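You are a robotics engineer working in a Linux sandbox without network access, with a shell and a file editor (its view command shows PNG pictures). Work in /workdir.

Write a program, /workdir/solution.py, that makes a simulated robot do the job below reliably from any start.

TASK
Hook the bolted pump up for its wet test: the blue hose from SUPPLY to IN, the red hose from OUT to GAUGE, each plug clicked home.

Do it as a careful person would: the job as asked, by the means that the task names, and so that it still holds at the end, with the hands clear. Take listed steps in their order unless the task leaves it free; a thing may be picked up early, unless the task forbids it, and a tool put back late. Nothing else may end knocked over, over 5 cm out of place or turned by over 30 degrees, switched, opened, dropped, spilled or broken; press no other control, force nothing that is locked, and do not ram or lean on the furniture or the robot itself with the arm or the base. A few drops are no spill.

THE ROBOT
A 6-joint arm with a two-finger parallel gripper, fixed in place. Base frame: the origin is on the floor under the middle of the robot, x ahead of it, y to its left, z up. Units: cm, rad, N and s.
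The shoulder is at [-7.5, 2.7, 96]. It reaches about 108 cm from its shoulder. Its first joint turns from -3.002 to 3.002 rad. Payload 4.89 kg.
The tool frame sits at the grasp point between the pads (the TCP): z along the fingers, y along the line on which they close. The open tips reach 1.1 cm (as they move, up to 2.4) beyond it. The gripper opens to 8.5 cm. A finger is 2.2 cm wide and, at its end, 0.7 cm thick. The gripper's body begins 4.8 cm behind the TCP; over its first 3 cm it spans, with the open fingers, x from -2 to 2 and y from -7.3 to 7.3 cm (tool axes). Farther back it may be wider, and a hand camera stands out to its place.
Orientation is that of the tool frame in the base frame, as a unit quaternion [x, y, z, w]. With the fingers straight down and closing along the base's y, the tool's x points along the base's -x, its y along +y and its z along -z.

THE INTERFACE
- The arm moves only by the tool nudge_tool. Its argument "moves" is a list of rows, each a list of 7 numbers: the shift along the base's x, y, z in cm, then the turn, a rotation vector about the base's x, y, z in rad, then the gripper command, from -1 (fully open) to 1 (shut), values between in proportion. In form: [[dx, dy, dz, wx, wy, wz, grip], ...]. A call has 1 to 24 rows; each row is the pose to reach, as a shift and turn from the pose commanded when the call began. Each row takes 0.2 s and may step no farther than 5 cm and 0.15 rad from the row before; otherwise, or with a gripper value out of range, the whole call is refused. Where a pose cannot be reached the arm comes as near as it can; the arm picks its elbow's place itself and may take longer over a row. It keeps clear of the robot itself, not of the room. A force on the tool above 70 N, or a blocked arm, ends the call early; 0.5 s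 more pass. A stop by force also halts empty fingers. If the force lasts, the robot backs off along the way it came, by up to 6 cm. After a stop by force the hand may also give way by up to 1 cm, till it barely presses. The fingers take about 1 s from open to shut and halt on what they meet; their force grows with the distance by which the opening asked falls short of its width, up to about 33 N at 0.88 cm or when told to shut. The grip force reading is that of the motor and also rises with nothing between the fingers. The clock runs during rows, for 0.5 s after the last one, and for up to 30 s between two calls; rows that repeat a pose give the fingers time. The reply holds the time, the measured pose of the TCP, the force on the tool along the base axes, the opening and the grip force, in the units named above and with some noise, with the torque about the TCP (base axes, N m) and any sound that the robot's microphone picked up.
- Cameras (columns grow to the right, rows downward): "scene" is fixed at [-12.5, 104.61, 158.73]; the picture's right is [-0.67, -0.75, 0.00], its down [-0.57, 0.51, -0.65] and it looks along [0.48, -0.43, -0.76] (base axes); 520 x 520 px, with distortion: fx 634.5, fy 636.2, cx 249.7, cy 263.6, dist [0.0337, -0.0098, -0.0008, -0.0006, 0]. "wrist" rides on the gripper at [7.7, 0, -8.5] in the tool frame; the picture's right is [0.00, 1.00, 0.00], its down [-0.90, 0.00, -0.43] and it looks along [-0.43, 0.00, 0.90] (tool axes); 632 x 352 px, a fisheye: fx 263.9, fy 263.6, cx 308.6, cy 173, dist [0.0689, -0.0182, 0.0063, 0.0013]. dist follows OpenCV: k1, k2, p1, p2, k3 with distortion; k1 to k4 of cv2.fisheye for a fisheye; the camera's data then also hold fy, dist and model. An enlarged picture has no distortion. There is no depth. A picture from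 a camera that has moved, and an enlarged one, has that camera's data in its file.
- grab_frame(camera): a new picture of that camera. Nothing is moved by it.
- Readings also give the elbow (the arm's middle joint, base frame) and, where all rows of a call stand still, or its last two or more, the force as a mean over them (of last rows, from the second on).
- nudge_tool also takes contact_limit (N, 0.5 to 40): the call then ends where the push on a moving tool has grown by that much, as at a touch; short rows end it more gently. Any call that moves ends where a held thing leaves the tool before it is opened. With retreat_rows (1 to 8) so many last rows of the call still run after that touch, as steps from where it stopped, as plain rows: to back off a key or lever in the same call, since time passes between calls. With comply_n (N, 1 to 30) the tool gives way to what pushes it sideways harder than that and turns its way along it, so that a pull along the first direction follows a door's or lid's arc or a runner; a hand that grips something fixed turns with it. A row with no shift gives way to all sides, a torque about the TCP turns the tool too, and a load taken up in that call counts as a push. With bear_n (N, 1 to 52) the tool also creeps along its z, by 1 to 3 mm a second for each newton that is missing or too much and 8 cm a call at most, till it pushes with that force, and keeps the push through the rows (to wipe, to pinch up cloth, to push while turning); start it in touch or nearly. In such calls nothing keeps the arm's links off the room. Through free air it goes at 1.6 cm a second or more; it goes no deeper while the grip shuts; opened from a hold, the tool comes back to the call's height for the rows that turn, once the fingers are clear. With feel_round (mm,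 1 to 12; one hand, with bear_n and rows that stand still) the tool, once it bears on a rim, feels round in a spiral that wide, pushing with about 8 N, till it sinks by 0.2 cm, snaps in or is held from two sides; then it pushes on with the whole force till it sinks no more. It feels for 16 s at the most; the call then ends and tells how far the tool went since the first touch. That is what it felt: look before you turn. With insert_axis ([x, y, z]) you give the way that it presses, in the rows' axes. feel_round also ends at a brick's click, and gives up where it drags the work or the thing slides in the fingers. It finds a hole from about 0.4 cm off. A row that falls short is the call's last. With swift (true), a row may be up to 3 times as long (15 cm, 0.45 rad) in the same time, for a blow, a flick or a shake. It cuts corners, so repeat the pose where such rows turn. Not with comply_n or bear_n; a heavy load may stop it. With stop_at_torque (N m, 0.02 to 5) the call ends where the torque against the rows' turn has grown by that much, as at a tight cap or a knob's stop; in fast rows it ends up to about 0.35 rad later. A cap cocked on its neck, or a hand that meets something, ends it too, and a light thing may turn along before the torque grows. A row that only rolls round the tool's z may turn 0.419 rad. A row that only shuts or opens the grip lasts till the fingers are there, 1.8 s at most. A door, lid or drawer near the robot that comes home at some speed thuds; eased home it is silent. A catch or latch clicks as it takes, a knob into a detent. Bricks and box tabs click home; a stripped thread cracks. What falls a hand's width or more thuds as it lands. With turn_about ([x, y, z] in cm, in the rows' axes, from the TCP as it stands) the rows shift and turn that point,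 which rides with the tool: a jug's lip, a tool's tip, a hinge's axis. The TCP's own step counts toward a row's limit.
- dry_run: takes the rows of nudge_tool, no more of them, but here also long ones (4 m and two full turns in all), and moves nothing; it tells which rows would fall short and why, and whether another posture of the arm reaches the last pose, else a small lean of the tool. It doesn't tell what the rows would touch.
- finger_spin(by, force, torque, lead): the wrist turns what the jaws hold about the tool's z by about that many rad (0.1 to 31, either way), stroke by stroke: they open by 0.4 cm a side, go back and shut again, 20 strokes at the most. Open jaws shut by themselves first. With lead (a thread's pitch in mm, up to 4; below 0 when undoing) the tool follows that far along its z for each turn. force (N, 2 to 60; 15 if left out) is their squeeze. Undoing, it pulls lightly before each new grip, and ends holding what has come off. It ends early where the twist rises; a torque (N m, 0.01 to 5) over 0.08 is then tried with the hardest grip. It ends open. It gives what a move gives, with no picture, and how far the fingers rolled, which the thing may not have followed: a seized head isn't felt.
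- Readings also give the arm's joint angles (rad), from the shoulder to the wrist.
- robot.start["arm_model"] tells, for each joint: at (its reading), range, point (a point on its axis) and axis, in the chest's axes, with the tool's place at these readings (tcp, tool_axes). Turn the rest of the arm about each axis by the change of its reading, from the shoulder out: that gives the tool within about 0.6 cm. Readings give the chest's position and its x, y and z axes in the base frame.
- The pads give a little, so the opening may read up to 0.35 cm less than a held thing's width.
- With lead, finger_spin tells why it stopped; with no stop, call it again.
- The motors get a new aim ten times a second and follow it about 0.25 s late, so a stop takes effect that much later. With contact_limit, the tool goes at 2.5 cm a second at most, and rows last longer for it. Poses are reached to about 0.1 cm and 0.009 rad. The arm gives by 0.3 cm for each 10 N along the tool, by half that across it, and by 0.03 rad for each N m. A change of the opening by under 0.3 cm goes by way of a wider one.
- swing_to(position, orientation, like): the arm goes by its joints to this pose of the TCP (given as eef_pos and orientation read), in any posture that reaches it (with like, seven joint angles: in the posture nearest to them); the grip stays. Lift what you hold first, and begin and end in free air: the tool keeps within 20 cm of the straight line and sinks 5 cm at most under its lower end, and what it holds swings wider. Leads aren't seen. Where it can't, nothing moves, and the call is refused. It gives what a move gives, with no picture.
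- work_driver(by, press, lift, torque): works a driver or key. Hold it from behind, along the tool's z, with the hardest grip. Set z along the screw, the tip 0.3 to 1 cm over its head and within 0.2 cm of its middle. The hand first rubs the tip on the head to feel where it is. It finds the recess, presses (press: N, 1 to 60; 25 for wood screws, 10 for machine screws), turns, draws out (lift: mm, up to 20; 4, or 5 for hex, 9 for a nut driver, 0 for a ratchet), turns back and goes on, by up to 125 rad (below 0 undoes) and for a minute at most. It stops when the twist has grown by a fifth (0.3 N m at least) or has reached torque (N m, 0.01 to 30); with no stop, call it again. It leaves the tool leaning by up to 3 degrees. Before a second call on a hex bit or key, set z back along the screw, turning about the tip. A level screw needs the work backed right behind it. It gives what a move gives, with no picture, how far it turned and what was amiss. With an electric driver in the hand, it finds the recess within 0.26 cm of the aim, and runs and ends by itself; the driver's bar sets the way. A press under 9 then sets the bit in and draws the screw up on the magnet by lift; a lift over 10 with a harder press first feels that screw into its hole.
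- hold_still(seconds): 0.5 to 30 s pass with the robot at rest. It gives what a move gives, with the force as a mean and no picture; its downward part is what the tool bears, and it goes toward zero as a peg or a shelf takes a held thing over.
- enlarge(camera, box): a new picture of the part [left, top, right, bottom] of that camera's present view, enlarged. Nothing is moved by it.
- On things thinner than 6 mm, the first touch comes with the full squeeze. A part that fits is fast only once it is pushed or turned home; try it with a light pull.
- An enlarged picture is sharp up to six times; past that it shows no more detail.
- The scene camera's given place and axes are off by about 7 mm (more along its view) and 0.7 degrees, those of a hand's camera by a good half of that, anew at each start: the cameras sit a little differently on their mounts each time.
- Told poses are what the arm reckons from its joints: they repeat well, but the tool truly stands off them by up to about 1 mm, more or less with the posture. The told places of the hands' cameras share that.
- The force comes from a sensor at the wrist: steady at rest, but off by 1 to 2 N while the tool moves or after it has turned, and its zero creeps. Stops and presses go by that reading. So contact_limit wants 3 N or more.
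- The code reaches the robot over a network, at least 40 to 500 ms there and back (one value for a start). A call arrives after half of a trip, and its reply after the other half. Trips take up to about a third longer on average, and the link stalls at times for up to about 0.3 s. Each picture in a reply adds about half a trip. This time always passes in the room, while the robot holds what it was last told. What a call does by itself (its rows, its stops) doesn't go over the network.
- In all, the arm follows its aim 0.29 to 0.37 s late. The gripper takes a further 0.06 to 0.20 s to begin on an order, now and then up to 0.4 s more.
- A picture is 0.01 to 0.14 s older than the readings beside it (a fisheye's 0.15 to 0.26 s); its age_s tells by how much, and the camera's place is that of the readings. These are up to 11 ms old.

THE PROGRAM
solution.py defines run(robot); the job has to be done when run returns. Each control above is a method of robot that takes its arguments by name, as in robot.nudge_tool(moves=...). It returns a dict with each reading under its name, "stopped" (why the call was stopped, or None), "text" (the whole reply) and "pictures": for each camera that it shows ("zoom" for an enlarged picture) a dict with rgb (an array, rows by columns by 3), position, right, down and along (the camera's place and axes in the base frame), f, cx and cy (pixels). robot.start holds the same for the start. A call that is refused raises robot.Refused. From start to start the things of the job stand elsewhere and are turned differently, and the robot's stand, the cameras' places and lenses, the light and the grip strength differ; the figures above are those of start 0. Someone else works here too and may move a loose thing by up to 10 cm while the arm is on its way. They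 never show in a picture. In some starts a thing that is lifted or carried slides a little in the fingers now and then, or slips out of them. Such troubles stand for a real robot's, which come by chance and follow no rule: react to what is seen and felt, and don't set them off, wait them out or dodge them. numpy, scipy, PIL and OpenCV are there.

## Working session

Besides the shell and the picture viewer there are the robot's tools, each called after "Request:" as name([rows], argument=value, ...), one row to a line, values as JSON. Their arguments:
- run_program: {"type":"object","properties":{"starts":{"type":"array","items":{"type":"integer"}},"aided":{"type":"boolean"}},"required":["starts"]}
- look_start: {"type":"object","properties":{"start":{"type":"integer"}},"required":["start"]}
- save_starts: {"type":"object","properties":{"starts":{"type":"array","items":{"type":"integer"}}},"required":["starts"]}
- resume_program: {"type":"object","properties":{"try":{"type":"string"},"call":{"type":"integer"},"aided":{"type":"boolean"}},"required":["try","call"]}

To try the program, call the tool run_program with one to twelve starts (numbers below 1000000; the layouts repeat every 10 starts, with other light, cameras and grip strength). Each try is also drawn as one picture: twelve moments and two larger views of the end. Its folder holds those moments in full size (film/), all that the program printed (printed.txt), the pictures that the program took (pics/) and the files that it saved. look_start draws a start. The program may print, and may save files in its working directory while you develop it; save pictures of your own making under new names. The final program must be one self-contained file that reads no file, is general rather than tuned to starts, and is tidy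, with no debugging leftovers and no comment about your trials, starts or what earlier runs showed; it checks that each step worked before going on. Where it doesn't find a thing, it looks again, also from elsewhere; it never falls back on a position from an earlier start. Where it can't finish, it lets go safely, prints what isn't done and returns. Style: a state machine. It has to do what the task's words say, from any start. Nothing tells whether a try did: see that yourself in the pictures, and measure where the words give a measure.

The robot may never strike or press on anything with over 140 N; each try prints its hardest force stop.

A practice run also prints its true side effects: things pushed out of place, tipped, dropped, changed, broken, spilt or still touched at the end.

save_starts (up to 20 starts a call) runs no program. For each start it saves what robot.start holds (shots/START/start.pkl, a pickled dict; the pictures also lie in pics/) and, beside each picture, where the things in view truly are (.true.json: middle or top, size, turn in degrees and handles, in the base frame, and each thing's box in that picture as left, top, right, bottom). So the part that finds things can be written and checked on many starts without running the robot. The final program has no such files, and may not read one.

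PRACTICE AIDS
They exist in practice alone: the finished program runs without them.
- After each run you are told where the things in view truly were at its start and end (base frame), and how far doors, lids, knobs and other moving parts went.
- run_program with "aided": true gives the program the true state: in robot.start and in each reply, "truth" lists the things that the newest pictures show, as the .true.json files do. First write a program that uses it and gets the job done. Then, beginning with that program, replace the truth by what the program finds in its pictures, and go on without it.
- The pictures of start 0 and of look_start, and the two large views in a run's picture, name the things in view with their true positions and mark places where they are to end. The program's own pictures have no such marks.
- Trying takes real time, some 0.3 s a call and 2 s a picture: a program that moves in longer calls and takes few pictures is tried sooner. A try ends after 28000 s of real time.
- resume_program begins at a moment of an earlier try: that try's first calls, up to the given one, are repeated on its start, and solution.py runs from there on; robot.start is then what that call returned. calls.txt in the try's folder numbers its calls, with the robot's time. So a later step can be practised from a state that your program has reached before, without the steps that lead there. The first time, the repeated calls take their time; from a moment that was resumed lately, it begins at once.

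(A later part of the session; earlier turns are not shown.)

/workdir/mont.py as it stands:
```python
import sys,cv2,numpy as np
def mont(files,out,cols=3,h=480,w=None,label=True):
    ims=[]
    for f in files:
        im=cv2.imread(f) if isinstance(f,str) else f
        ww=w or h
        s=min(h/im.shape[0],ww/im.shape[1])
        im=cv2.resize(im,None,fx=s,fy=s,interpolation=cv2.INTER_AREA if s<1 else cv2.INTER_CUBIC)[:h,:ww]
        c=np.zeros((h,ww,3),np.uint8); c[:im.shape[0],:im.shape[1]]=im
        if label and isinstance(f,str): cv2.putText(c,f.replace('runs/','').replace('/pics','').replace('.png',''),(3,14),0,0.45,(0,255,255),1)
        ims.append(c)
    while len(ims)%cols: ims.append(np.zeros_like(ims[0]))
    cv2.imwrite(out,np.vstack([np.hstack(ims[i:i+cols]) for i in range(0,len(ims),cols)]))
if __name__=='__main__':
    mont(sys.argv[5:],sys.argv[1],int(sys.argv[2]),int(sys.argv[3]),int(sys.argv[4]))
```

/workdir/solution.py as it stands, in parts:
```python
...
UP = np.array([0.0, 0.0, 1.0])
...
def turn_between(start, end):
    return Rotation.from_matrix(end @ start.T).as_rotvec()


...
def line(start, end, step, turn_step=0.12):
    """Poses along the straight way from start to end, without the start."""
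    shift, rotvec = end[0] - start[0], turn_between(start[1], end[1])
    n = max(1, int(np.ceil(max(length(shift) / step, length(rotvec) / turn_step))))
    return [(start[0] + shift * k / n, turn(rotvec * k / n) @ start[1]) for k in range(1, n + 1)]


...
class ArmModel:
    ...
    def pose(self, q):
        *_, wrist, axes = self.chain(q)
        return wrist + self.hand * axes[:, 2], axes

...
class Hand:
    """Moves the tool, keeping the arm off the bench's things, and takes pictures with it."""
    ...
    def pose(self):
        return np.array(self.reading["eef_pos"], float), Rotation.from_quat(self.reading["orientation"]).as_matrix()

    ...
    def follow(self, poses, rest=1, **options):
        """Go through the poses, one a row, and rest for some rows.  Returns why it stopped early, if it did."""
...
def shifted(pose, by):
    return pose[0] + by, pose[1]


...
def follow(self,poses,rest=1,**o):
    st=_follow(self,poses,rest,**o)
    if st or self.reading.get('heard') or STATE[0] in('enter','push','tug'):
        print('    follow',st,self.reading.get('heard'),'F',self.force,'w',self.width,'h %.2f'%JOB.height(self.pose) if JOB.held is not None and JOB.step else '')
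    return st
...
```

Request:
run_program(starts=[0,1,2,3])

```text
start 0: the program ran to its end; ended at 145 s after 72 calls; force stops 0; side effects: none; picture: runs/012_start0/film.png
truly, at the start (base frame, cm): blue test hose middle [26.5, 46.8, 74.5]; blue hose plug middle [23.0, 57.8, 74.8], turned 7.0 degrees; blue hose plug middle [31.0, 57.5, 74.8], turned 8.0 degrees; red test hose middle [25.3, 88.4, 74.5]; red hose plug middle [23.4, 77.0, 74.8], turned 21.0 degrees; red hose plug middle [31.3, 78.5, 74.8], turned 21.0 degrees
truly, at the end (base frame, cm): blue test hose middle [37.5, 48.5, 80.9]; blue hose plug middle [29.8, 53.9, 75.5], turned -167.0 degrees; blue hose plug middle [32.0, 54.6, 75.2], turned -174.0 degrees; red test hose middle [25.3, 88.4, 74.5]; red hose plug middle [23.4, 77.0, 74.8], turned 21.0 degrees; red hose plug middle [31.3, 78.5, 74.8], turned 21.0 degrees; piston middle [37.0, 12.4, 74.8], turned -90.0 degrees; wobble plate middle [28.0, 6.0, 74.6], turned -90.0 degrees; piston middle [37.0, 7.7, 74.8], turned -90.0 degrees; valve plate middle [48.7, 5.0, 74.7], turned -90.0 degrees
    follow stopped in row 22: the held thing left the tool; the commanded pose is now the measured one thud F [ 0.2  3.9 -0.1] w 0.0 h 5.59
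CARRY: a move was stopped: stopped in row 22: the held thing left the tool; the commanded pose is now the measured one
FIND: a move was stopped: the arm fell short
RECOVER: a move was stopped: the arm fell short
RECOVER: a move was stopped: the arm fell short
RECOVER: a move was stopped: the arm fell short
RECOVER: a move was stopped: the arm fell short
RECOVER: a move was stopped: the arm fell short
RECOVER: a move was stopped: the arm fell short
blue plug in SUPPLY: NOT DONE
blue plug in IN: NOT DONE
red plug in OUT: NOT DONE
red plug in GAUGE: NOT DONE

start 1: the program ran to its end; ended at 268 s after 124 calls; force stops 0; side effects: none; picture: runs/012_start1/film.png
truly, at the start (base frame, cm): blue test hose middle [34.0, 33.1, 74.5]; blue hose plug middle [27.3, 40.8, 74.8], turned 48.0 degrees; blue hose plug middle [33.8, 45.5, 74.8], turned 50.0 degrees; red test hose middle [22.1, 74.0, 74.5]; red hose plug middle [22.8, 62.5, 74.8], turned 34.0 degrees; red hose plug middle [30.1, 65.7, 74.8], turned 34.0 degrees
truly, at the end (base frame, cm): blue test hose middle [30.1, 33.1, 74.5]; blue hose plug middle [26.3, 42.8, 74.8], turned 20.0 degrees; blue hose plug middle [32.4, 44.6, 74.8], turned 43.0 degrees; red test hose middle [22.1, 74.0, 74.5]; red hose plug middle [22.8, 62.5, 74.8], turned 34.0 degrees; red hose plug middle [30.1, 65.7, 74.8], turned 34.0 degrees
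CARRY: a move was stopped: stopped in row 9: the held thing left the tool; the commanded pose is now the measured one
CARRY: no clear way leads there
CARRY: no clear way leads there
CARRY: no clear way leads there
CARRY: a move was stopped: stopped in row 8: the held thing left the tool; the commanded pose is now the measured one
blue plug in SUPPLY: NOT DONE
blue plug in IN: NOT DONE
red plug in OUT: NOT DONE
red plug in GAUGE: NOT DONE

start 2: the program ran to its end; ended at 310 s after 149 calls; force stops 0; side effects: none; picture: runs/012_start2/film.png
truly, at the start (base frame, cm): blue test hose middle [37.9, 38.7, 74.5]; blue hose plug middle [30.7, 47.5, 74.8], turned 37.0 degrees; blue hose plug middle [38.1, 50.4, 74.8], turned 38.0 degrees; red test hose middle [36.7, 89.4, 74.5]; red hose plug middle [28.9, 80.8, 74.8], turned -12.0 degrees; red hose plug middle [36.3, 77.8, 74.8], turned -12.0 degrees
truly, at the end (base frame, cm): blue test hose middle [46.5, 50.6, 96.3]; blue hose plug middle [46.0, 42.3, 85.9], turned 59.0 degrees; blue hose plug middle [46.0, 59.1, 86.0], turned -1.0 degrees; red test hose middle [36.7, 89.4, 74.5]; red hose plug middle [28.9, 80.8, 74.8], turned -12.0 degrees; red hose plug middle [36.3, 77.8, 74.8], turned -12.0 degrees
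INSPECT: the fingers can't get at the blue plug
[109.6] relay ('blue', 'SUPPLY')
INSPECT: the fingers can't get at the red plug
INSPECT: the fingers can't get at the red plug
INSPECT: the fingers can't get at the red plug
INSPECT: the fingers can't get at the red plug
INSPECT: the fingers can't get at the red plug
red plug in OUT: NOT DONE
red plug in GAUGE: NOT DONE

start 3: the program ran to its end; ended at 349 s after 157 calls; force stops 0; side effects: none; picture: runs/012_start3/film.png
truly, at the start (base frame, cm): blue test hose middle [31.6, 48.8, 74.5]; blue hose plug middle [23.0, 56.7, 74.8], turned 37.0 degrees; blue hose plug middle [30.1, 60.3, 74.8], turned 38.0 degrees; red test hose middle [29.5, 80.7, 74.5]; red hose plug middle [22.3, 71.6, 74.8], turned -8.0 degrees; red hose plug middle [29.9, 69.1, 74.8], turned -8.0 degrees
truly, at the end (base frame, cm): blue test hose middle [41.3, 50.8, 96.3]; blue hose plug middle [41.0, 42.3, 85.9], turned 59.0 degrees; blue hose plug middle [40.9, 59.1, 85.9], turned -17.0 degrees; red test hose middle [41.5, 81.4, 96.3]; red hose plug middle [41.0, 89.7, 85.9], turned 178.0 degrees; red hose plug middle [41.0, 72.9, 86.0], turned -140.0 degrees
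```

```bash
cd /workdir; sed -n 3,24p runs/012_start0/dev.txt | cut -c1-170; echo; sed -n 3,45p runs/012_start1/dev.txt | cut -c1-170; echo; sed -n 3,28p runs/012_start2/dev.txt | cut -c1-190; tail -12 runs/012_start2/dev.txt; grep -h 'held#' runs/012_*/dev.txt
```

```text
    mount [-0.56  0.01  0.22] [-0.06 -0.17 -0.04] [40.94 39.71 85.17] [41.03 47.27 84.82] [41.02 64.09 84.82] [41.05 77.86 84.77] [41.04 94.68 84.81] [ 41.25 102.94  84.0
[ 60.0] find ('blue', 'SUPPLY')
    find#0 2 [23.01 57.57 74.58][ 0.03  1.   -0.01] [31.03 57.25 74.68][0.03 1.   0.01]
[ 69.7] inspect ('blue', 'SUPPLY')
    fit#1 [23.02 57.59 74.83] [ 0.04  1.   -0.01] d [0.01 0.02 0.26] shares [1.   0.98]
    plan cost 0.12 lean 50 tool [ 0.04  0.63 -0.77] az 55 1.0 None cpu 2.7
[ 79.2] grip ('blue', 'SUPPLY')
    fit#2 [23.08 57.6  74.74] [ 0.04  1.   -0.  ] d [ 0.06  0.01 -0.1 ] shares [1.   0.96 1.  ]
    held [-0.11  0.    2.26] [0.77 0.   0.64] w 1.81
[ 95.9] carry ('blue', 'SUPPLY')
    follow stopped in row 22: the held thing left the tool; the commanded pose is now the measured one thud F [ 0.2  3.9 -0.1] w 0.0 h 5.59
CARRY: a move was stopped: stopped in row 22: the held thing left the tool; the commanded pose is now the measured one
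[105.3] recover ('blue', 'SUPPLY')
[109.7] find ('blue', 'SUPPLY')
    find#3 2 [30.1  53.81 75.57][-0.81  0.25 -0.52]
    find#4 3 [30.11 53.8  75.58][-0.81  0.25 -0.53]
    follow the arm fell short None F [-3.   4.9 -5. ] w 4.24 
FIND: a move was stopped: the arm fell short
[127.1] recover ('blue', 'SUPPLY')
    follow the arm fell short None F [-2.7  5.2 -4.2] w 4.24 
RECOVER: a move was stopped: the arm fell short
[130.0] recover ('blue', 'SUPPLY')

    mount [-0.22 -0.25  0.86] [-0.09 -0.05 -0.02] [41.04 29.67 84.53] [40.95 37.22 84.82] [40.95 54.03 84.86] [41.   67.81 84.78] [40.96 84.64 84.78] [40.97 92.3  84.75]
[ 54.1] find ('blue', 'SUPPLY')
    find#0 2 [27.43 40.48 74.52][-0.55  0.83 -0.08] [33.98 45.23 74.5 ][-0.56  0.83 -0.02]
[ 62.7] inspect ('blue', 'SUPPLY')
    fit#1 [27.4  40.55 74.79] [-0.58  0.81  0.01] d [-0.03  0.07  0.27] shares [0.93 0.95]
    plan cost 0.12 lean 50 tool [-0.37  0.53 -0.76] az 60 1.0 None cpu 2.3
[ 70.8] grip ('blue', 'SUPPLY')
    fit#2 [27.4  40.55 74.78] [-0.58  0.81  0.01] d [-0.01 -0.   -0.01] shares [0.83 0.95 1.  ]
    held [-0.04 -0.    2.3 ] [ 0.76 -0.    0.64] w 1.81
[ 84.2] carry ('blue', 'SUPPLY')
    follow stopped in row 9: the held thing left the tool; the commanded pose is now the measured one None F [-0.6 -1.   0.3] w 0.0 h 0.71
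CARRY: a move was stopped: stopped in row 9: the held thing left the tool; the commanded pose is now the measured one
[ 87.8] recover ('blue', 'SUPPLY')
[ 91.6] find ('blue', 'SUPPLY')
    find#3 2 [26.74 41.69 74.6 ][-0.53  0.85 -0.01] [33.94 45.21 74.57][-0.54  0.84 -0.04]
[100.8] inspect ('blue', 'SUPPLY')
    fit#4 [26.77 41.73 74.76] [-0.54  0.84  0.  ] d [0.03 0.04 0.16] shares [0.83 1.  ]
    plan cost 0.07 lean 50 tool [-0.34  0.54 -0.76] az 60 1.0 None cpu 2.0
[108.7] grip ('blue', 'SUPPLY')
    fit#5 [26.75 41.72 74.78] [-0.54  0.84  0.01] d [-0.02 -0.01  0.02] shares [0.85 0.95 1.  ]
    held [-0.16 -0.    2.3 ] [ 0.77 -0.    0.64] w 1.81
[121.6] carry ('blue', 'SUPPLY')
    travel by joints with the plug
CARRY: no clear way leads there
[125.4] recover ('blue', 'SUPPLY')
    follow stopped in row 11: the force on the tool changed by as much as was asked; the commanded pose now lies on the row's line, as far along as the tool got None F [ 
[135.6] find ('blue', 'SUPPLY')
    find#6 2 [26.73 41.65 74.56][-0.49  0.87 -0.05] [33.51 45.13 74.55][-0.54  0.84  0.08]
[144.5] inspect ('blue', 'SUPPLY')
    fit#7 [26.73 41.72 74.79] [-0.51  0.86 -0.  ] d [0.   0.07 0.23] shares [0.73 1.  ]
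    plan cost 0.10 lean 50 tool [-0.32  0.56 -0.77] az 60 1.0 None cpu 2.8
[152.6] grip ('blue', 'SUPPLY')
    fit#8 [26.72 41.71 74.78] [-0.51  0.86  0.01] d [-0.01 -0.01 -0.01] shares [0.73 0.95 0.98]
    held [-0.05  0.    2.28] [ 0.77 -0.    0.64] w 1.81
[166.9] carry ('blue', 'SUPPLY')
    travel by joints with the plug
CARRY: no clear way leads there
[170.7] recover ('blue', 'SUPPLY')
    follow stopped in row 11: the force on the tool changed by as much as was asked; the commanded pose now lies on the row's line, as far along as the tool got None F [-
[181.0] find ('blue', 'SUPPLY')
    find#9 2 [26.63 41.71 74.62][-0.45  0.89 -0.01] [32.99 44.43 74.57][-0.47  0.88 -0.08]
[190.1] inspect ('blue', 'SUPPLY')
    fit#10 [26.66 41.76 74.78] [-0.46  0.89 -0.  ] d [0.03 0.05 0.17] shares [0.71 0.95]

    mount [ 0.03 -0.33  0.6 ] [0.13 0.03 0.01] [45.93 34.81 84.74] [46.02 42.3  84.74] [46.01 59.12 84.72] [46.02 72.9  84.64] [46.   89.72 84.68] [45.92 97.21 84.98]
[ 62.5] find ('blue', 'SUPPLY')
    find#0 2 [30.77 47.32 74.47][-0.36  0.93 -0.02] [38.25 50.23 74.51][-0.37  0.93  0.02]
[ 70.9] inspect ('blue', 'SUPPLY')
INSPECT: the fingers can't get at the blue plug
[ 70.9] recover ('blue', 'SUPPLY')
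[ 78.5] find ('blue', 'SUPPLY')
    find#1 2 [30.75 47.34 74.51][-0.36  0.93 -0.  ] [38.24 50.24 74.52][-0.37  0.93  0.03]
[ 85.5] inspect ('blue', 'SUPPLY')
    fit#2 [38.23 50.26 74.68] [-0.36  0.93  0.01] d [-0.01  0.02  0.16] shares [0.77 1.  ]
    plan cost 0.81 lean 90 tool [ 0.    0.02 -1.  ] az None None [35.78 53.91 76.61] cpu 5.7
[ 94.9] grip ('blue', 'SUPPLY')
    fit#3 [38.19 50.27 74.73] [-0.37  0.93  0.02] d [-0.04  0.01  0.05] shares [0.75 1.   0.94]
    held [0.05 0.   1.84] [ 1. -0. -0.] w 1.81
[109.6] relay ('blue', 'SUPPLY')
[118.3] find ('blue', 'SUPPLY')
    find#4 2 [29.21 48.46 74.53][-0.55  0.84 -0.01] [35.81 53.9  74.51][-0.49  0.87  0.01]
[127.5] inspect ('blue', 'SUPPLY')
    fit#5 [29.25 48.45 74.67] [-0.55  0.84  0.01] d [ 0.04 -0.01  0.15] shares [0.86 1.  ]
    plan cost 0.11 lean 55 tool [-0.31  0.49 -0.81] az 60 1.0 None cpu 2.3
[135.2] grip ('blue', 'SUPPLY')
    fit#6 [29.22 48.43 74.71] [-0.54  0.84  0.01] d [-0.03 -0.01  0.04] shares [0.85 1.   1.  ]
    held [-0.14  0.    2.34] [0.82 0.   0.57] w 1.81
[148.1] carry ('blue', 'SUPPLY')
[159.0] align ('blue', 'SUPPLY')
    held#7 [-0.11 -0.04  2.37] lean 54.8 share 0.93 w 1.81
[290.2] inspect ('red', 'OUT')
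INSPECT: the fingers can't get at the red plug
[290.2] recover ('red', 'OUT')
[296.1] find ('red', 'OUT')
    find#20 2 [28.91 81.07 74.4 ][-0.39 -0.92 -0.03] [36.34 78.   74.39][-0.38 -0.92 -0.04]
[303.3] inspect ('red', 'OUT')
INSPECT: the fingers can't get at the red plug
[303.3] recover ('red', 'OUT')
blue plug in SUPPLY: clicked home
blue plug in IN: clicked home
red plug in OUT: NOT DONE
red plug in GAUGE: NOT DONE
    held#7 [-0.11 -0.04  2.37] lean 54.8 share 0.93 w 1.81
    held#8 [-0.13 -0.04  2.36] lean 54.9 share 0.93 w 1.81
    held#12 [ 0.06 -0.05  2.1 ] lean 51.1 share 0.93 w 1.76
    held#13 [ 0.1  -0.03  2.07] lean 53.3 share 0.89 w 1.76
    held#14 [ 0.04 -0.06  2.09] lean 50.9 share 0.85 w 1.76
    held#15 [ 0.07 -0.07  2.1 ] lean 50.8 share 0.81 w 1.76
    held#3 [-0.16  0.02  2.37] lean 50.9 share 0.96 w 1.79
    held#4 [-0.14  0.03  2.37] lean 50.2 share 0.94 w 1.79
    held#8 [ 0.02 -0.04  2.25] lean 46.5 share 0.98 w 1.79
    held#9 [ 0.07 -0.06  2.17] lean 46.4 share 1.00 w 1.79
    held#13 [-0.01  0.01  2.28] lean 59.1 share 0.96 w 1.79
    held#14 [-0.01 -0.    2.26] lean 60.9 share 0.96 w 1.79
    held#18 [ 0.12 -0.02  2.01] lean 52.0 share 1.00 w 1.79
    held#19 [ 0.09 -0.03  2.04] lean 51.5 share 1.00 w 1.79
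```

View /workdir/runs/012_start0/film.png

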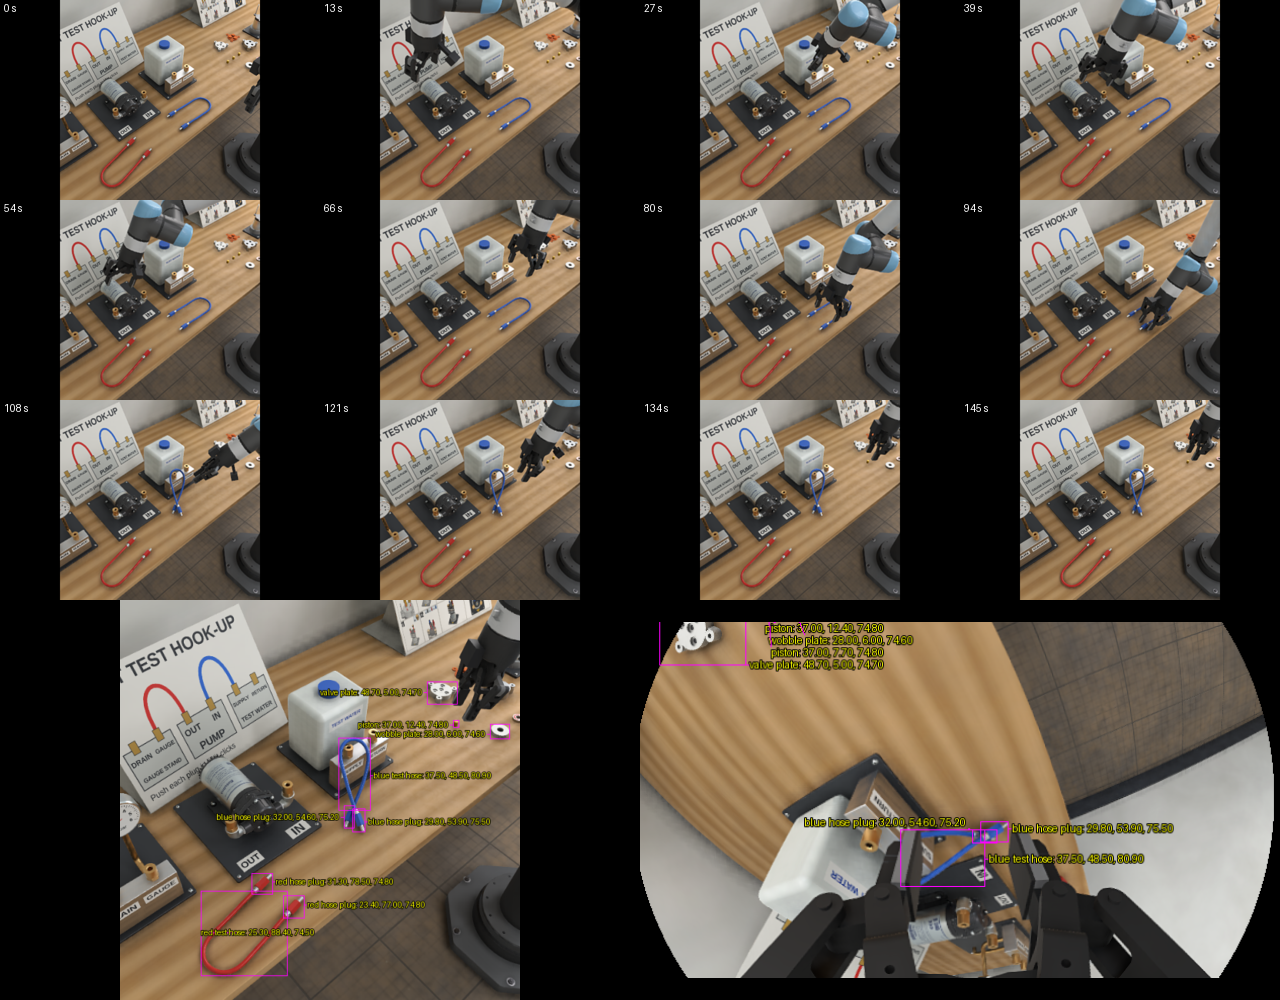

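```bash
cd /workdir && awk '$2>78 && $2<90' runs/012_start1/calls.txt; tail -14 runs/012_start1/dev.txt | cut -c1-200; cat > e7.py <<'EOF'
np.set_printoptions(precision=2,suppress=True,linewidth=200)
def run(robot):
    st=dict(robot.start)
    h=Hand.__new__(Hand);h.robot=robot;h.reading=st;h.aim=h.pose;h.opening=0;h.hoses={};h.mount_error=np.zeros(6)
    print(st['gripper_force'],st['gripper_width'])
    for k in range(8):
        s=h.follow(line(h.aim,shifted(h.aim,2.5*UP),1.5),0);print(h.pose[0],h.width,h.force,h.reading['gripper_force'],s)
        r=robot.enlarge(camera='wrist',box=[230,80,400,250]);print([(t['centre'],t.get('tilt'),t.get('yaw')) for t in r['truth'] if t['name']=='blue hose plug'])
EOF
cat src/*.py e7.py > solution.py
```

```text
44 78.2 s enlarge
45 82.2 s nudge_tool
46 84.2 s nudge_tool
47 85.4 s nudge_tool
48 87.8 s nudge_tool
49 89.8 s nudge_tool
[237.7] inspect ('blue', 'SUPPLY')
    fit#13 [26.61 41.79 74.78] [-0.4   0.91  0.01] d [ 0.02 -0.    0.22] shares [0.73 0.93]
    plan cost 0.08 lean 50 tool [-0.26  0.6  -0.76] az 60 1.0 None cpu 3.3
[246.7] grip ('blue', 'SUPPLY')
    fit#14 [26.62 41.79 74.77] [-0.41  0.91  0.01] d [ 0.01 -0.   -0.01] shares [0.84 0.93 0.96]
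    held [-0.26  0.    2.34] [0.77 0.   0.64] w 1.81
[260.9] carry ('blue', 'SUPPLY')
    follow stopped in row 8: the held thing left the tool; the commanded pose is now the measured one None F [ 0.2 -0.6  0.5] w 0.0 h 0.39
CARRY: a move was stopped: stopped in row 8: the held thing left the tool; the commanded pose is now the measured one
[264.5] recover ('blue', 'SUPPLY')
blue plug in SUPPLY: NOT DONE
blue plug in IN: NOT DONE
red plug in OUT: NOT DONE
red plug in GAUGE: NOT DONE
```

Request:
resume_program(try="012_start1", call=46, aided=true)

```text
start 1: the program ran to its end; ended at 96 s after 16 calls; force stops 0; side effects: none; picture: runs/013_start1/film.png
truly, at the start (base frame, cm): blue test hose middle [34.0, 33.1, 74.5]; blue hose plug middle [27.3, 40.8, 74.8], turned 48.0 degrees; blue hose plug middle [33.8, 45.5, 74.8], turned 50.0 degrees; red test hose middle [22.1, 74.0, 74.5]; red hose plug middle [22.8, 62.5, 74.8], turned 34.0 degrees; red hose plug middle [30.1, 65.7, 74.8], turned 34.0 degrees
truly, at the end (base frame, cm): blue test hose middle [33.0, 33.7, 74.5]; blue hose plug middle [26.7, 42.2, 74.8], turned 48.0 degrees; blue hose plug middle [33.8, 45.5, 74.8], turned 53.0 degrees; red test hose middle [22.1, 74.0, 74.5]; red hose plug middle [22.8, 62.5, 74.8], turned 34.0 degrees; red hose plug middle [30.1, 65.7, 74.8], turned 34.0 degrees; piston middle [37.0, 2.4, 74.8], turned -90.0 degrees
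40.6 1.81
[28.19 39.44 78.96] 1.81 [-0.1 -0.9 -0.8] 40.6 None
[([27.2, 40.9, 77.2], 90, -167.0), ([33.8, 45.5, 74.8], 90, -171.0)]
[28.19 39.43 81.45] 1.81 [-0.3 -0.4 -0.3] 40.6 None
[([27.2, 40.8, 79.7], 90, -170.0), ([33.8, 45.5, 74.8], 90, -171.0)]
[28.21 39.41 83.95] 0.0 [-0.1 -1.  -0.4] 10.5 None
[([26.7, 42.2, 74.8], 90, 48.0), ([33.8, 45.5, 74.8], 90, 53.0)]
[28.2  39.41 83.95] 0.0 [ 0.  -1.  -0.2] 32.7 stopped in row 1: the held thing left the tool; the commanded pose is now the measured one
[([26.7, 42.2, 74.8], 90, 48.0), ([33.8, 45.5, 74.8], 90, 53.0)]
[28.16 39.41 86.41] 0.0 [ 0.1 -0.1  0.3] 33.4 None
[([26.7, 42.2, 74.8], 90, 48.0), ([33.8, 45.5, 74.8], 90, 53.0)]
[28.17 39.4  88.97] 0.0 [ 0.1 -0.8  0. ] 32.9 None
[([26.7, 42.2, 74.8], 90, 48.0), ([33.8, 45.5, 74.8], 90, 53.0)]
[28.19 39.4  91.47] 0.0 [ 0.3 -0.9  0.2] 32.7 None
[([26.7, 42.2, 74.8], 90, 48.0), ([33.8, 45.5, 74.8], 90, 53.0)]
[28.2  39.4  93.91] 0.0 [-0.3 -0.4  0.2] 32.8 None
[([26.7, 42.2, 74.8], 90, 48.0), ([33.8, 45.5, 74.8], 90, 53.0)]
```

```bash
cd /workdir && python mont.py v/m.png 4 360 360 $(ls runs/013_start1/pics/*zoom*.png | tail -8)
```

```text
(no output)
```

View /workdir/v/m.png

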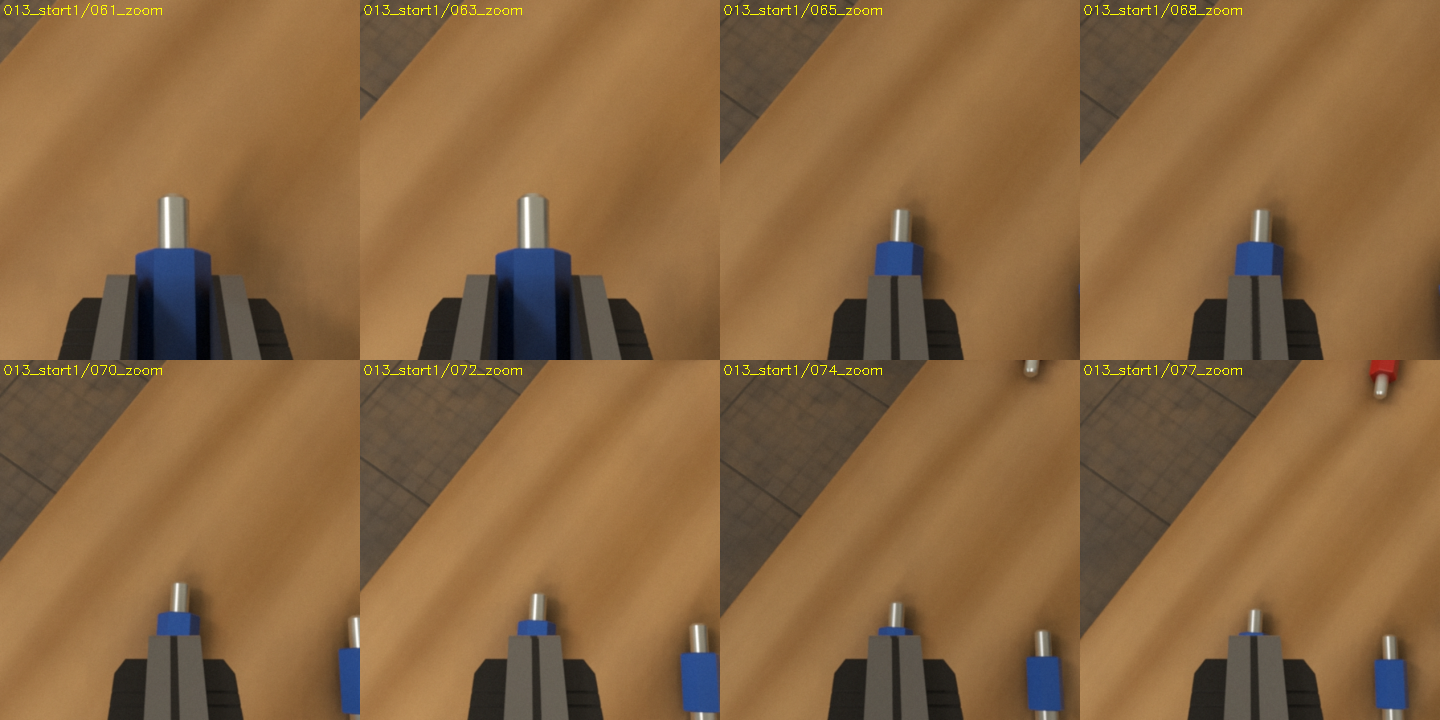

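```bash
cd /workdir && awk '$2>115 && $2<131' runs/012_start0/calls.txt; cat > e7.py <<'EOF'
np.set_printoptions(precision=2,suppress=True,linewidth=200)
def run(robot):
    st=dict(robot.start);print(st['text']);print(st['arm_model'])
    for row in ([0,0,5],[-5,0,0],[0,-5,0],[0,0,-5],[0,5,0]):
        print(row,robot.dry_run(moves=[row+[0,0,0,0]])['text'])
EOF
cat src/*.py e7.py > solution.py
```

```text
54 117.2 s nudge_tool
55 117.6 s enlarge
56 120.6 s nudge_tool
57 121.0 s enlarge
58 124.7 s nudge_tool
59 125.1 s enlarge
60 127.1 s nudge_tool
61 128.8 s nudge_tool
62 130.0 s nudge_tool
```

Request:
resume_program(try="012_start0", call=60)

```text
start 0: the program ran to its end; ended at 129 s after 5 calls; force stops 0; side effects: none; picture: runs/014_start0/film.png
truly, at the start (base frame, cm): blue test hose middle [26.5, 46.8, 74.5]; blue hose plug middle [23.0, 57.8, 74.8], turned 7.0 degrees; blue hose plug middle [31.0, 57.5, 74.8], turned 8.0 degrees; red test hose middle [25.3, 88.4, 74.5]; red hose plug middle [23.4, 77.0, 74.8], turned 21.0 degrees; red hose plug middle [31.3, 78.5, 74.8], turned 21.0 degrees
truly, at the end (base frame, cm): blue test hose middle [37.5, 48.5, 80.9]; blue hose plug middle [29.8, 53.9, 75.5], turned -167.0 degrees; blue hose plug middle [32.0, 54.6, 75.2], turned -174.0 degrees; red test hose middle [25.3, 88.4, 74.5]; red hose plug middle [23.4, 77.0, 74.8], turned 21.0 degrees; red hose plug middle [31.3, 78.5, 74.8], turned 21.0 degrees; piston middle [37.0, 12.4, 74.8], turned -90.0 degrees; wobble plate middle [28.0, 6.0, 74.6], turned -90.0 degrees; piston middle [37.0, 7.7, 74.8], turned -90.0 degrees; valve plate middle [48.7, 5.0, 74.7], turned -90.0 degrees
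time_s: 127.1
eef_pos: [25.33, 32.29, 98.32]
orientation: [-0.51, 0.853, 0.063, 0.096]
force: [-3.0, 4.9, -5.0]
ft_torque: [-0.39, -0.58, -0.12]
gripper_width: 4.24
gripper_force: 0.1
joint angles: [0.585, -0.405, 0.0, 2.372, 2.166, 1.454, -0.482]
elbow: [-8.29, -8.69, 135.09]
out of reach, approached as far as the arm can: row 4 (row 4: the arm would meet the robot's body; short by 0.4 cm and 0.052 rad)
joints allow a turn about the tool's z of: [3.491, -2.443]
chest position: [0.0, -0.0, 96.0]
chest axes: [[1.0, 0.0, 0.0], [0.0, 1.0, 0.0], [0.0, 0.0, 1.0]]
{'at': [1.37497, 0.06074, 0.0, 1.74899, 1.80973, 1.57097, 1.37497], 'range': [[-2.96706, 2.96706], [-1.65806, 1.95477], [0.0, 0.0], [0.03491, 2.86234], [-1.15192, 4.76475], [-2.96706, 2.96706], [-3.05433, 3.05433]], 'point': [[6.0, 0.0, 0.0], [-7.54, 2.69, 0.0], [-7.54, 2.69, 0.0], [5.82, 2.67, 42.42], [13.23, 40.03, 33.14], [0.77, 42.5, 33.14], [2.72, 52.31, 23.14]], 'axis': [[0.0, 0.0, 1.0], [-0.9809, 0.1946, 0.0], [0.0, 0.0, 0.0], [-0.9809, 0.1946, 0.0], [0.9809, -0.1946, 0.0], [-0.1946, -0.9809, 0.0001], [0.0001, -0.0001, -1.0]], 'slides': [False, False, False, False, False, False, False], 'tcp': [2.72, 52.31, 8.94], 'tool_axes': [[-1.0, 0.0, -0.0001], [0.0, 1.0, -0.0001], [0.0001, -0.0001, -1.0]]}
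[0, 0, 5] would fall short: row 1 (row 1: the arm would meet the robot's body; short by 4.8 cm and 0.0 rad; no clear posture reaches the last pose from here; it does with the tool turned by [-0.227, 0.122, 0.0] rad about the base axes)
[-5, 0, 0] would fall short: row 1 (row 1: the arm would meet the robot's body; short by 5.0 cm and 0.0 rad; no clear posture reaches the last pose from here; it does with the tool turned by [-0.07, 0.244, 0.052] rad about the base axes)
[0, -5, 0] every row is in reach
[0, 0, -5] every row is in reach
[0, 5, 0] every row is in reach
```

```bash
cd /workdir && cat > e7.py <<'EOF'
import re
np.set_printoptions(precision=2,suppress=True,linewidth=200)
def run(robot):
    h=Hand(robot);q0=h.joints
    def probe(a,b):
        Q=list(np.linspace(q0,a,7)[1:])+list(np.linspace(a,b,19)[1:])
        rows=[np.concatenate([p-h.aim[0],turn_between(h.aim[1],R),[0]]).tolist() for p,R in map(h.model.pose,Q)]
        t=robot.dry_run(moves=rows)['text'];m=re.search(r'row (\d+): ([^;]*)',t)
        print(np.array(b),(Q[int(m[1])-1],h.model.pose(Q[int(m[1])-1])[0],m[2]) if m else 'ok')
    for pan in (0.1,.6,1.1,1.5):
        for el in (1.6,2.0,2.4):
            probe([pan,.1,el,el+.1,1.57,0],[pan,-.8,el,el-.8,1.57,0])
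    for lift in (-.3,0,.3,.6):
        for pitch in (0,-.7,-1.2,.7):
            probe([.6,lift,1.9,lift+1.9-pitch,1.57,0],[.6,lift,2.8,lift+2.8-pitch,1.57,0])
EOF
cat src/*.py e7.py > solution.py
```

```text
(no output)
```

Request:
run_program(starts=[0], aided=true)

```text
start 0: the program ran to its end; ended at 12 s after 28 calls; force stops 0; side effects: none; picture: runs/015_start0/film.png
truly, at the start (base frame, cm): blue test hose middle [26.5, 46.8, 74.5]; blue hose plug middle [23.0, 57.8, 74.8], turned 7.0 degrees; blue hose plug middle [31.0, 57.5, 74.8], turned 8.0 degrees; red test hose middle [25.3, 88.4, 74.5]; red hose plug middle [23.4, 77.0, 74.8], turned 21.0 degrees; red hose plug middle [31.3, 78.5, 74.8], turned 21.0 degrees
truly, at the end (base frame, cm): blue test hose middle [26.5, 46.8, 74.5]; blue hose plug middle [23.0, 57.8, 74.8], turned 7.0 degrees; blue hose plug middle [31.0, 57.5, 74.8], turned 8.0 degrees; red test hose middle [25.3, 88.4, 74.5]; red hose plug middle [23.4, 77.0, 74.8], turned 21.0 degrees; red hose plug middle [31.3, 78.5, 74.8], turned 21.0 degrees
5.99]), "the arm would meet the robot's body")
[ 1.5  -0.8   2.4   1.6   1.57  0.  ] (array([ 1.5 , -0.25,  2.4 ,  2.15,  1.57,  0.  ]), array([-5.1 , 33.17, 91.52]), "the arm would meet the robot's body")
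[ 0.6  -0.3   2.8   2.5   1.57  0.  ] (array([ 0.6 , -0.3 ,  2.8 ,  2.5 ,  1.57,  0.  ]), array([15.68, 22.88, 80.99]), "the arm would meet the robot's body")
[ 0.6  -0.3   2.8   3.2   1.57  0.  ] (array([ 0.6 , -0.3 ,  2.8 ,  3.2 ,  1.57,  0.  ]), array([26.6 , 30.35, 93.13]), "the arm would meet the robot's body")
[ 0.6  -0.3   2.8   3.7   1.57  0.  ] (array([ 0.6 , -0.3 ,  2.8 ,  3.7 ,  1.57,  0.  ]), array([ 29.03,  32.01, 105.75]), "the arm would meet the robot's body")
[ 0.6  -0.3   2.8   1.8   1.57  0.  ] (array([ 0.6 , -0.3 ,  2.6 ,  1.6 ,  1.57,  0.  ]), array([ 5.63, 16.01, 85.53]), "the arm would meet the robot's body")
[0.6  0.   2.8  2.8  1.57 0.  ] (array([0.6 , 0.  , 2.8 , 2.8 , 1.57, 0.  ]), array([17.52, 24.14, 77.36]), "the arm would meet the robot's body")
[0.6  0.   2.8  3.5  1.57 0.  ] (array([0.6 , 0.  , 2.8 , 3.5 , 1.57, 0.  ]), array([28.44, 31.61, 89.5 ]), "the arm would meet the robot's body")
[0.6  0.   2.8  4.   1.57 0.  ] (array([0.6 , 0.  , 2.8 , 4.  , 1.57, 0.  ]), array([ 30.87,  33.27, 102.12]), "the arm would meet the robot's body")
[0.6  0.   2.8  2.1  1.57 0.  ] (array([0.6 , 0.  , 2.65, 1.95, 1.57, 0.  ]), array([ 7.14, 17.04, 78.99]), "the arm would meet the robot's body")
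[0.6  0.3  2.8  3.1  1.57 0.  ] (array([0.6 , 0.3 , 2.8 , 3.1 , 1.57, 0.  ]), array([18.39, 24.74, 73.23]), "the arm would meet the robot's body")
[0.6  0.3  2.8  3.8  1.57 0.  ] (array([0.6 , 0.3 , 2.8 , 3.8 , 1.57, 0.  ]), array([29.31, 32.21, 85.37]), "the arm would meet the robot's body")
[0.6  0.3  2.8  4.3  1.57 0.  ] ok
[0.6  0.3  2.8  2.4  1.57 0.  ] (array([0.6 , 0.3 , 2.65, 2.25, 1.57, 0.  ]), array([ 8.4 , 17.9 , 73.16]), "the arm would meet the robot's body")
[0.6  0.6  2.8  3.4  1.57 0.  ] (array([0.6 , 0.6 , 2.8 , 3.4 , 1.57, 0.  ]), array([18.22, 24.62, 68.98]), "the arm would meet the robot's body")
[0.6  0.6  2.8  4.1  1.57 0.  ] (array([0.6 , 0.6 , 2.8 , 4.1 , 1.57, 0.  ]), array([29.14, 32.09, 81.11]), "the arm would meet the robot's body")
[0.6  0.6  2.8  4.6  1.57 0.  ] (array([0.6 , 0.6 , 2.8 , 4.6 , 1.57, 0.  ]), array([31.57, 33.75, 93.73]), "the arm would meet the robot's body")
[0.6  0.6  2.8  2.7  1.57 0.  ] (array([0.6 , 0.6 , 2.7 , 2.6 , 1.57, 0.  ]), array([ 6.57, 16.65, 67.41]), "the arm would meet the robot's body")
```

```bash
cd /workdir && head -12 runs/015_start0/printed.txt | cut -c1-130
```

```text
[ 0.1  -0.8   1.6   0.8   1.57  0.  ] ok
[ 0.1  -0.8   2.    1.2   1.57  0.  ] ok
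[ 0.1  -0.8   2.4   1.6   1.57  0.  ] ok
[ 0.6  -0.8   1.6   0.8   1.57  0.  ] (array([ 0.6 , -0.4 ,  1.6 ,  1.2 ,  1.57,  0.  ]), array([ 23.18,  28.01, 125.15]), "the ar
[ 0.6  -0.8   2.    1.2   1.57  0.  ] (array([ 0.6 , -0.4 ,  2.  ,  1.6 ,  1.57,  0.  ]), array([ 25.36,  29.51, 109.8 ]), "the ar
[ 0.6  -0.8   2.4   1.6   1.57  0.  ] (array([ 0.6 , -0.4 ,  2.4 ,  2.  ,  1.57,  0.  ]), array([22.44, 27.51, 94.63]), "the arm w
[ 1.1  -0.8   1.6   0.8   1.57  0.  ] (array([ 1.1 , -0.3 ,  1.6 ,  1.3 ,  1.57,  0.  ]), array([ 10.01,  37.47, 122.89]), "the ar
[ 1.1  -0.8   2.    1.2   1.57  0.  ] (array([ 1.1 , -0.3 ,  2.  ,  1.7 ,  1.57,  0.  ]), array([ 10.51,  38.46, 107.35]), "the ar
[ 1.1  -0.8   2.4   1.6   1.57  0.  ] (array([ 1.1 , -0.3 ,  2.4 ,  2.1 ,  1.57,  0.  ]), array([ 8.23, 33.97, 92.61]), "the arm w
[ 1.5  -0.8   1.6   0.8   1.57  0.  ] (array([ 1.5 , -0.25,  1.6 ,  1.35,  1.57,  0.  ]), array([ -4.72,  38.59, 121.56]), "the ar
[ 1.5  -0.8   2.    1.2   1.57  0.  ] (array([ 1.5 , -0.25,  2.  ,  1.75,  1.57,  0.  ]), array([ -4.69,  38.92, 105.99]), "the ar
[ 1.5  -0.8   2.4   1.6   1.57  0.  ] (array([ 1.5 , -0.25,  2.4 ,  2.15,  1.57,  0.  ]), array([-5.1 , 33.17, 91.52]), "the arm w
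```

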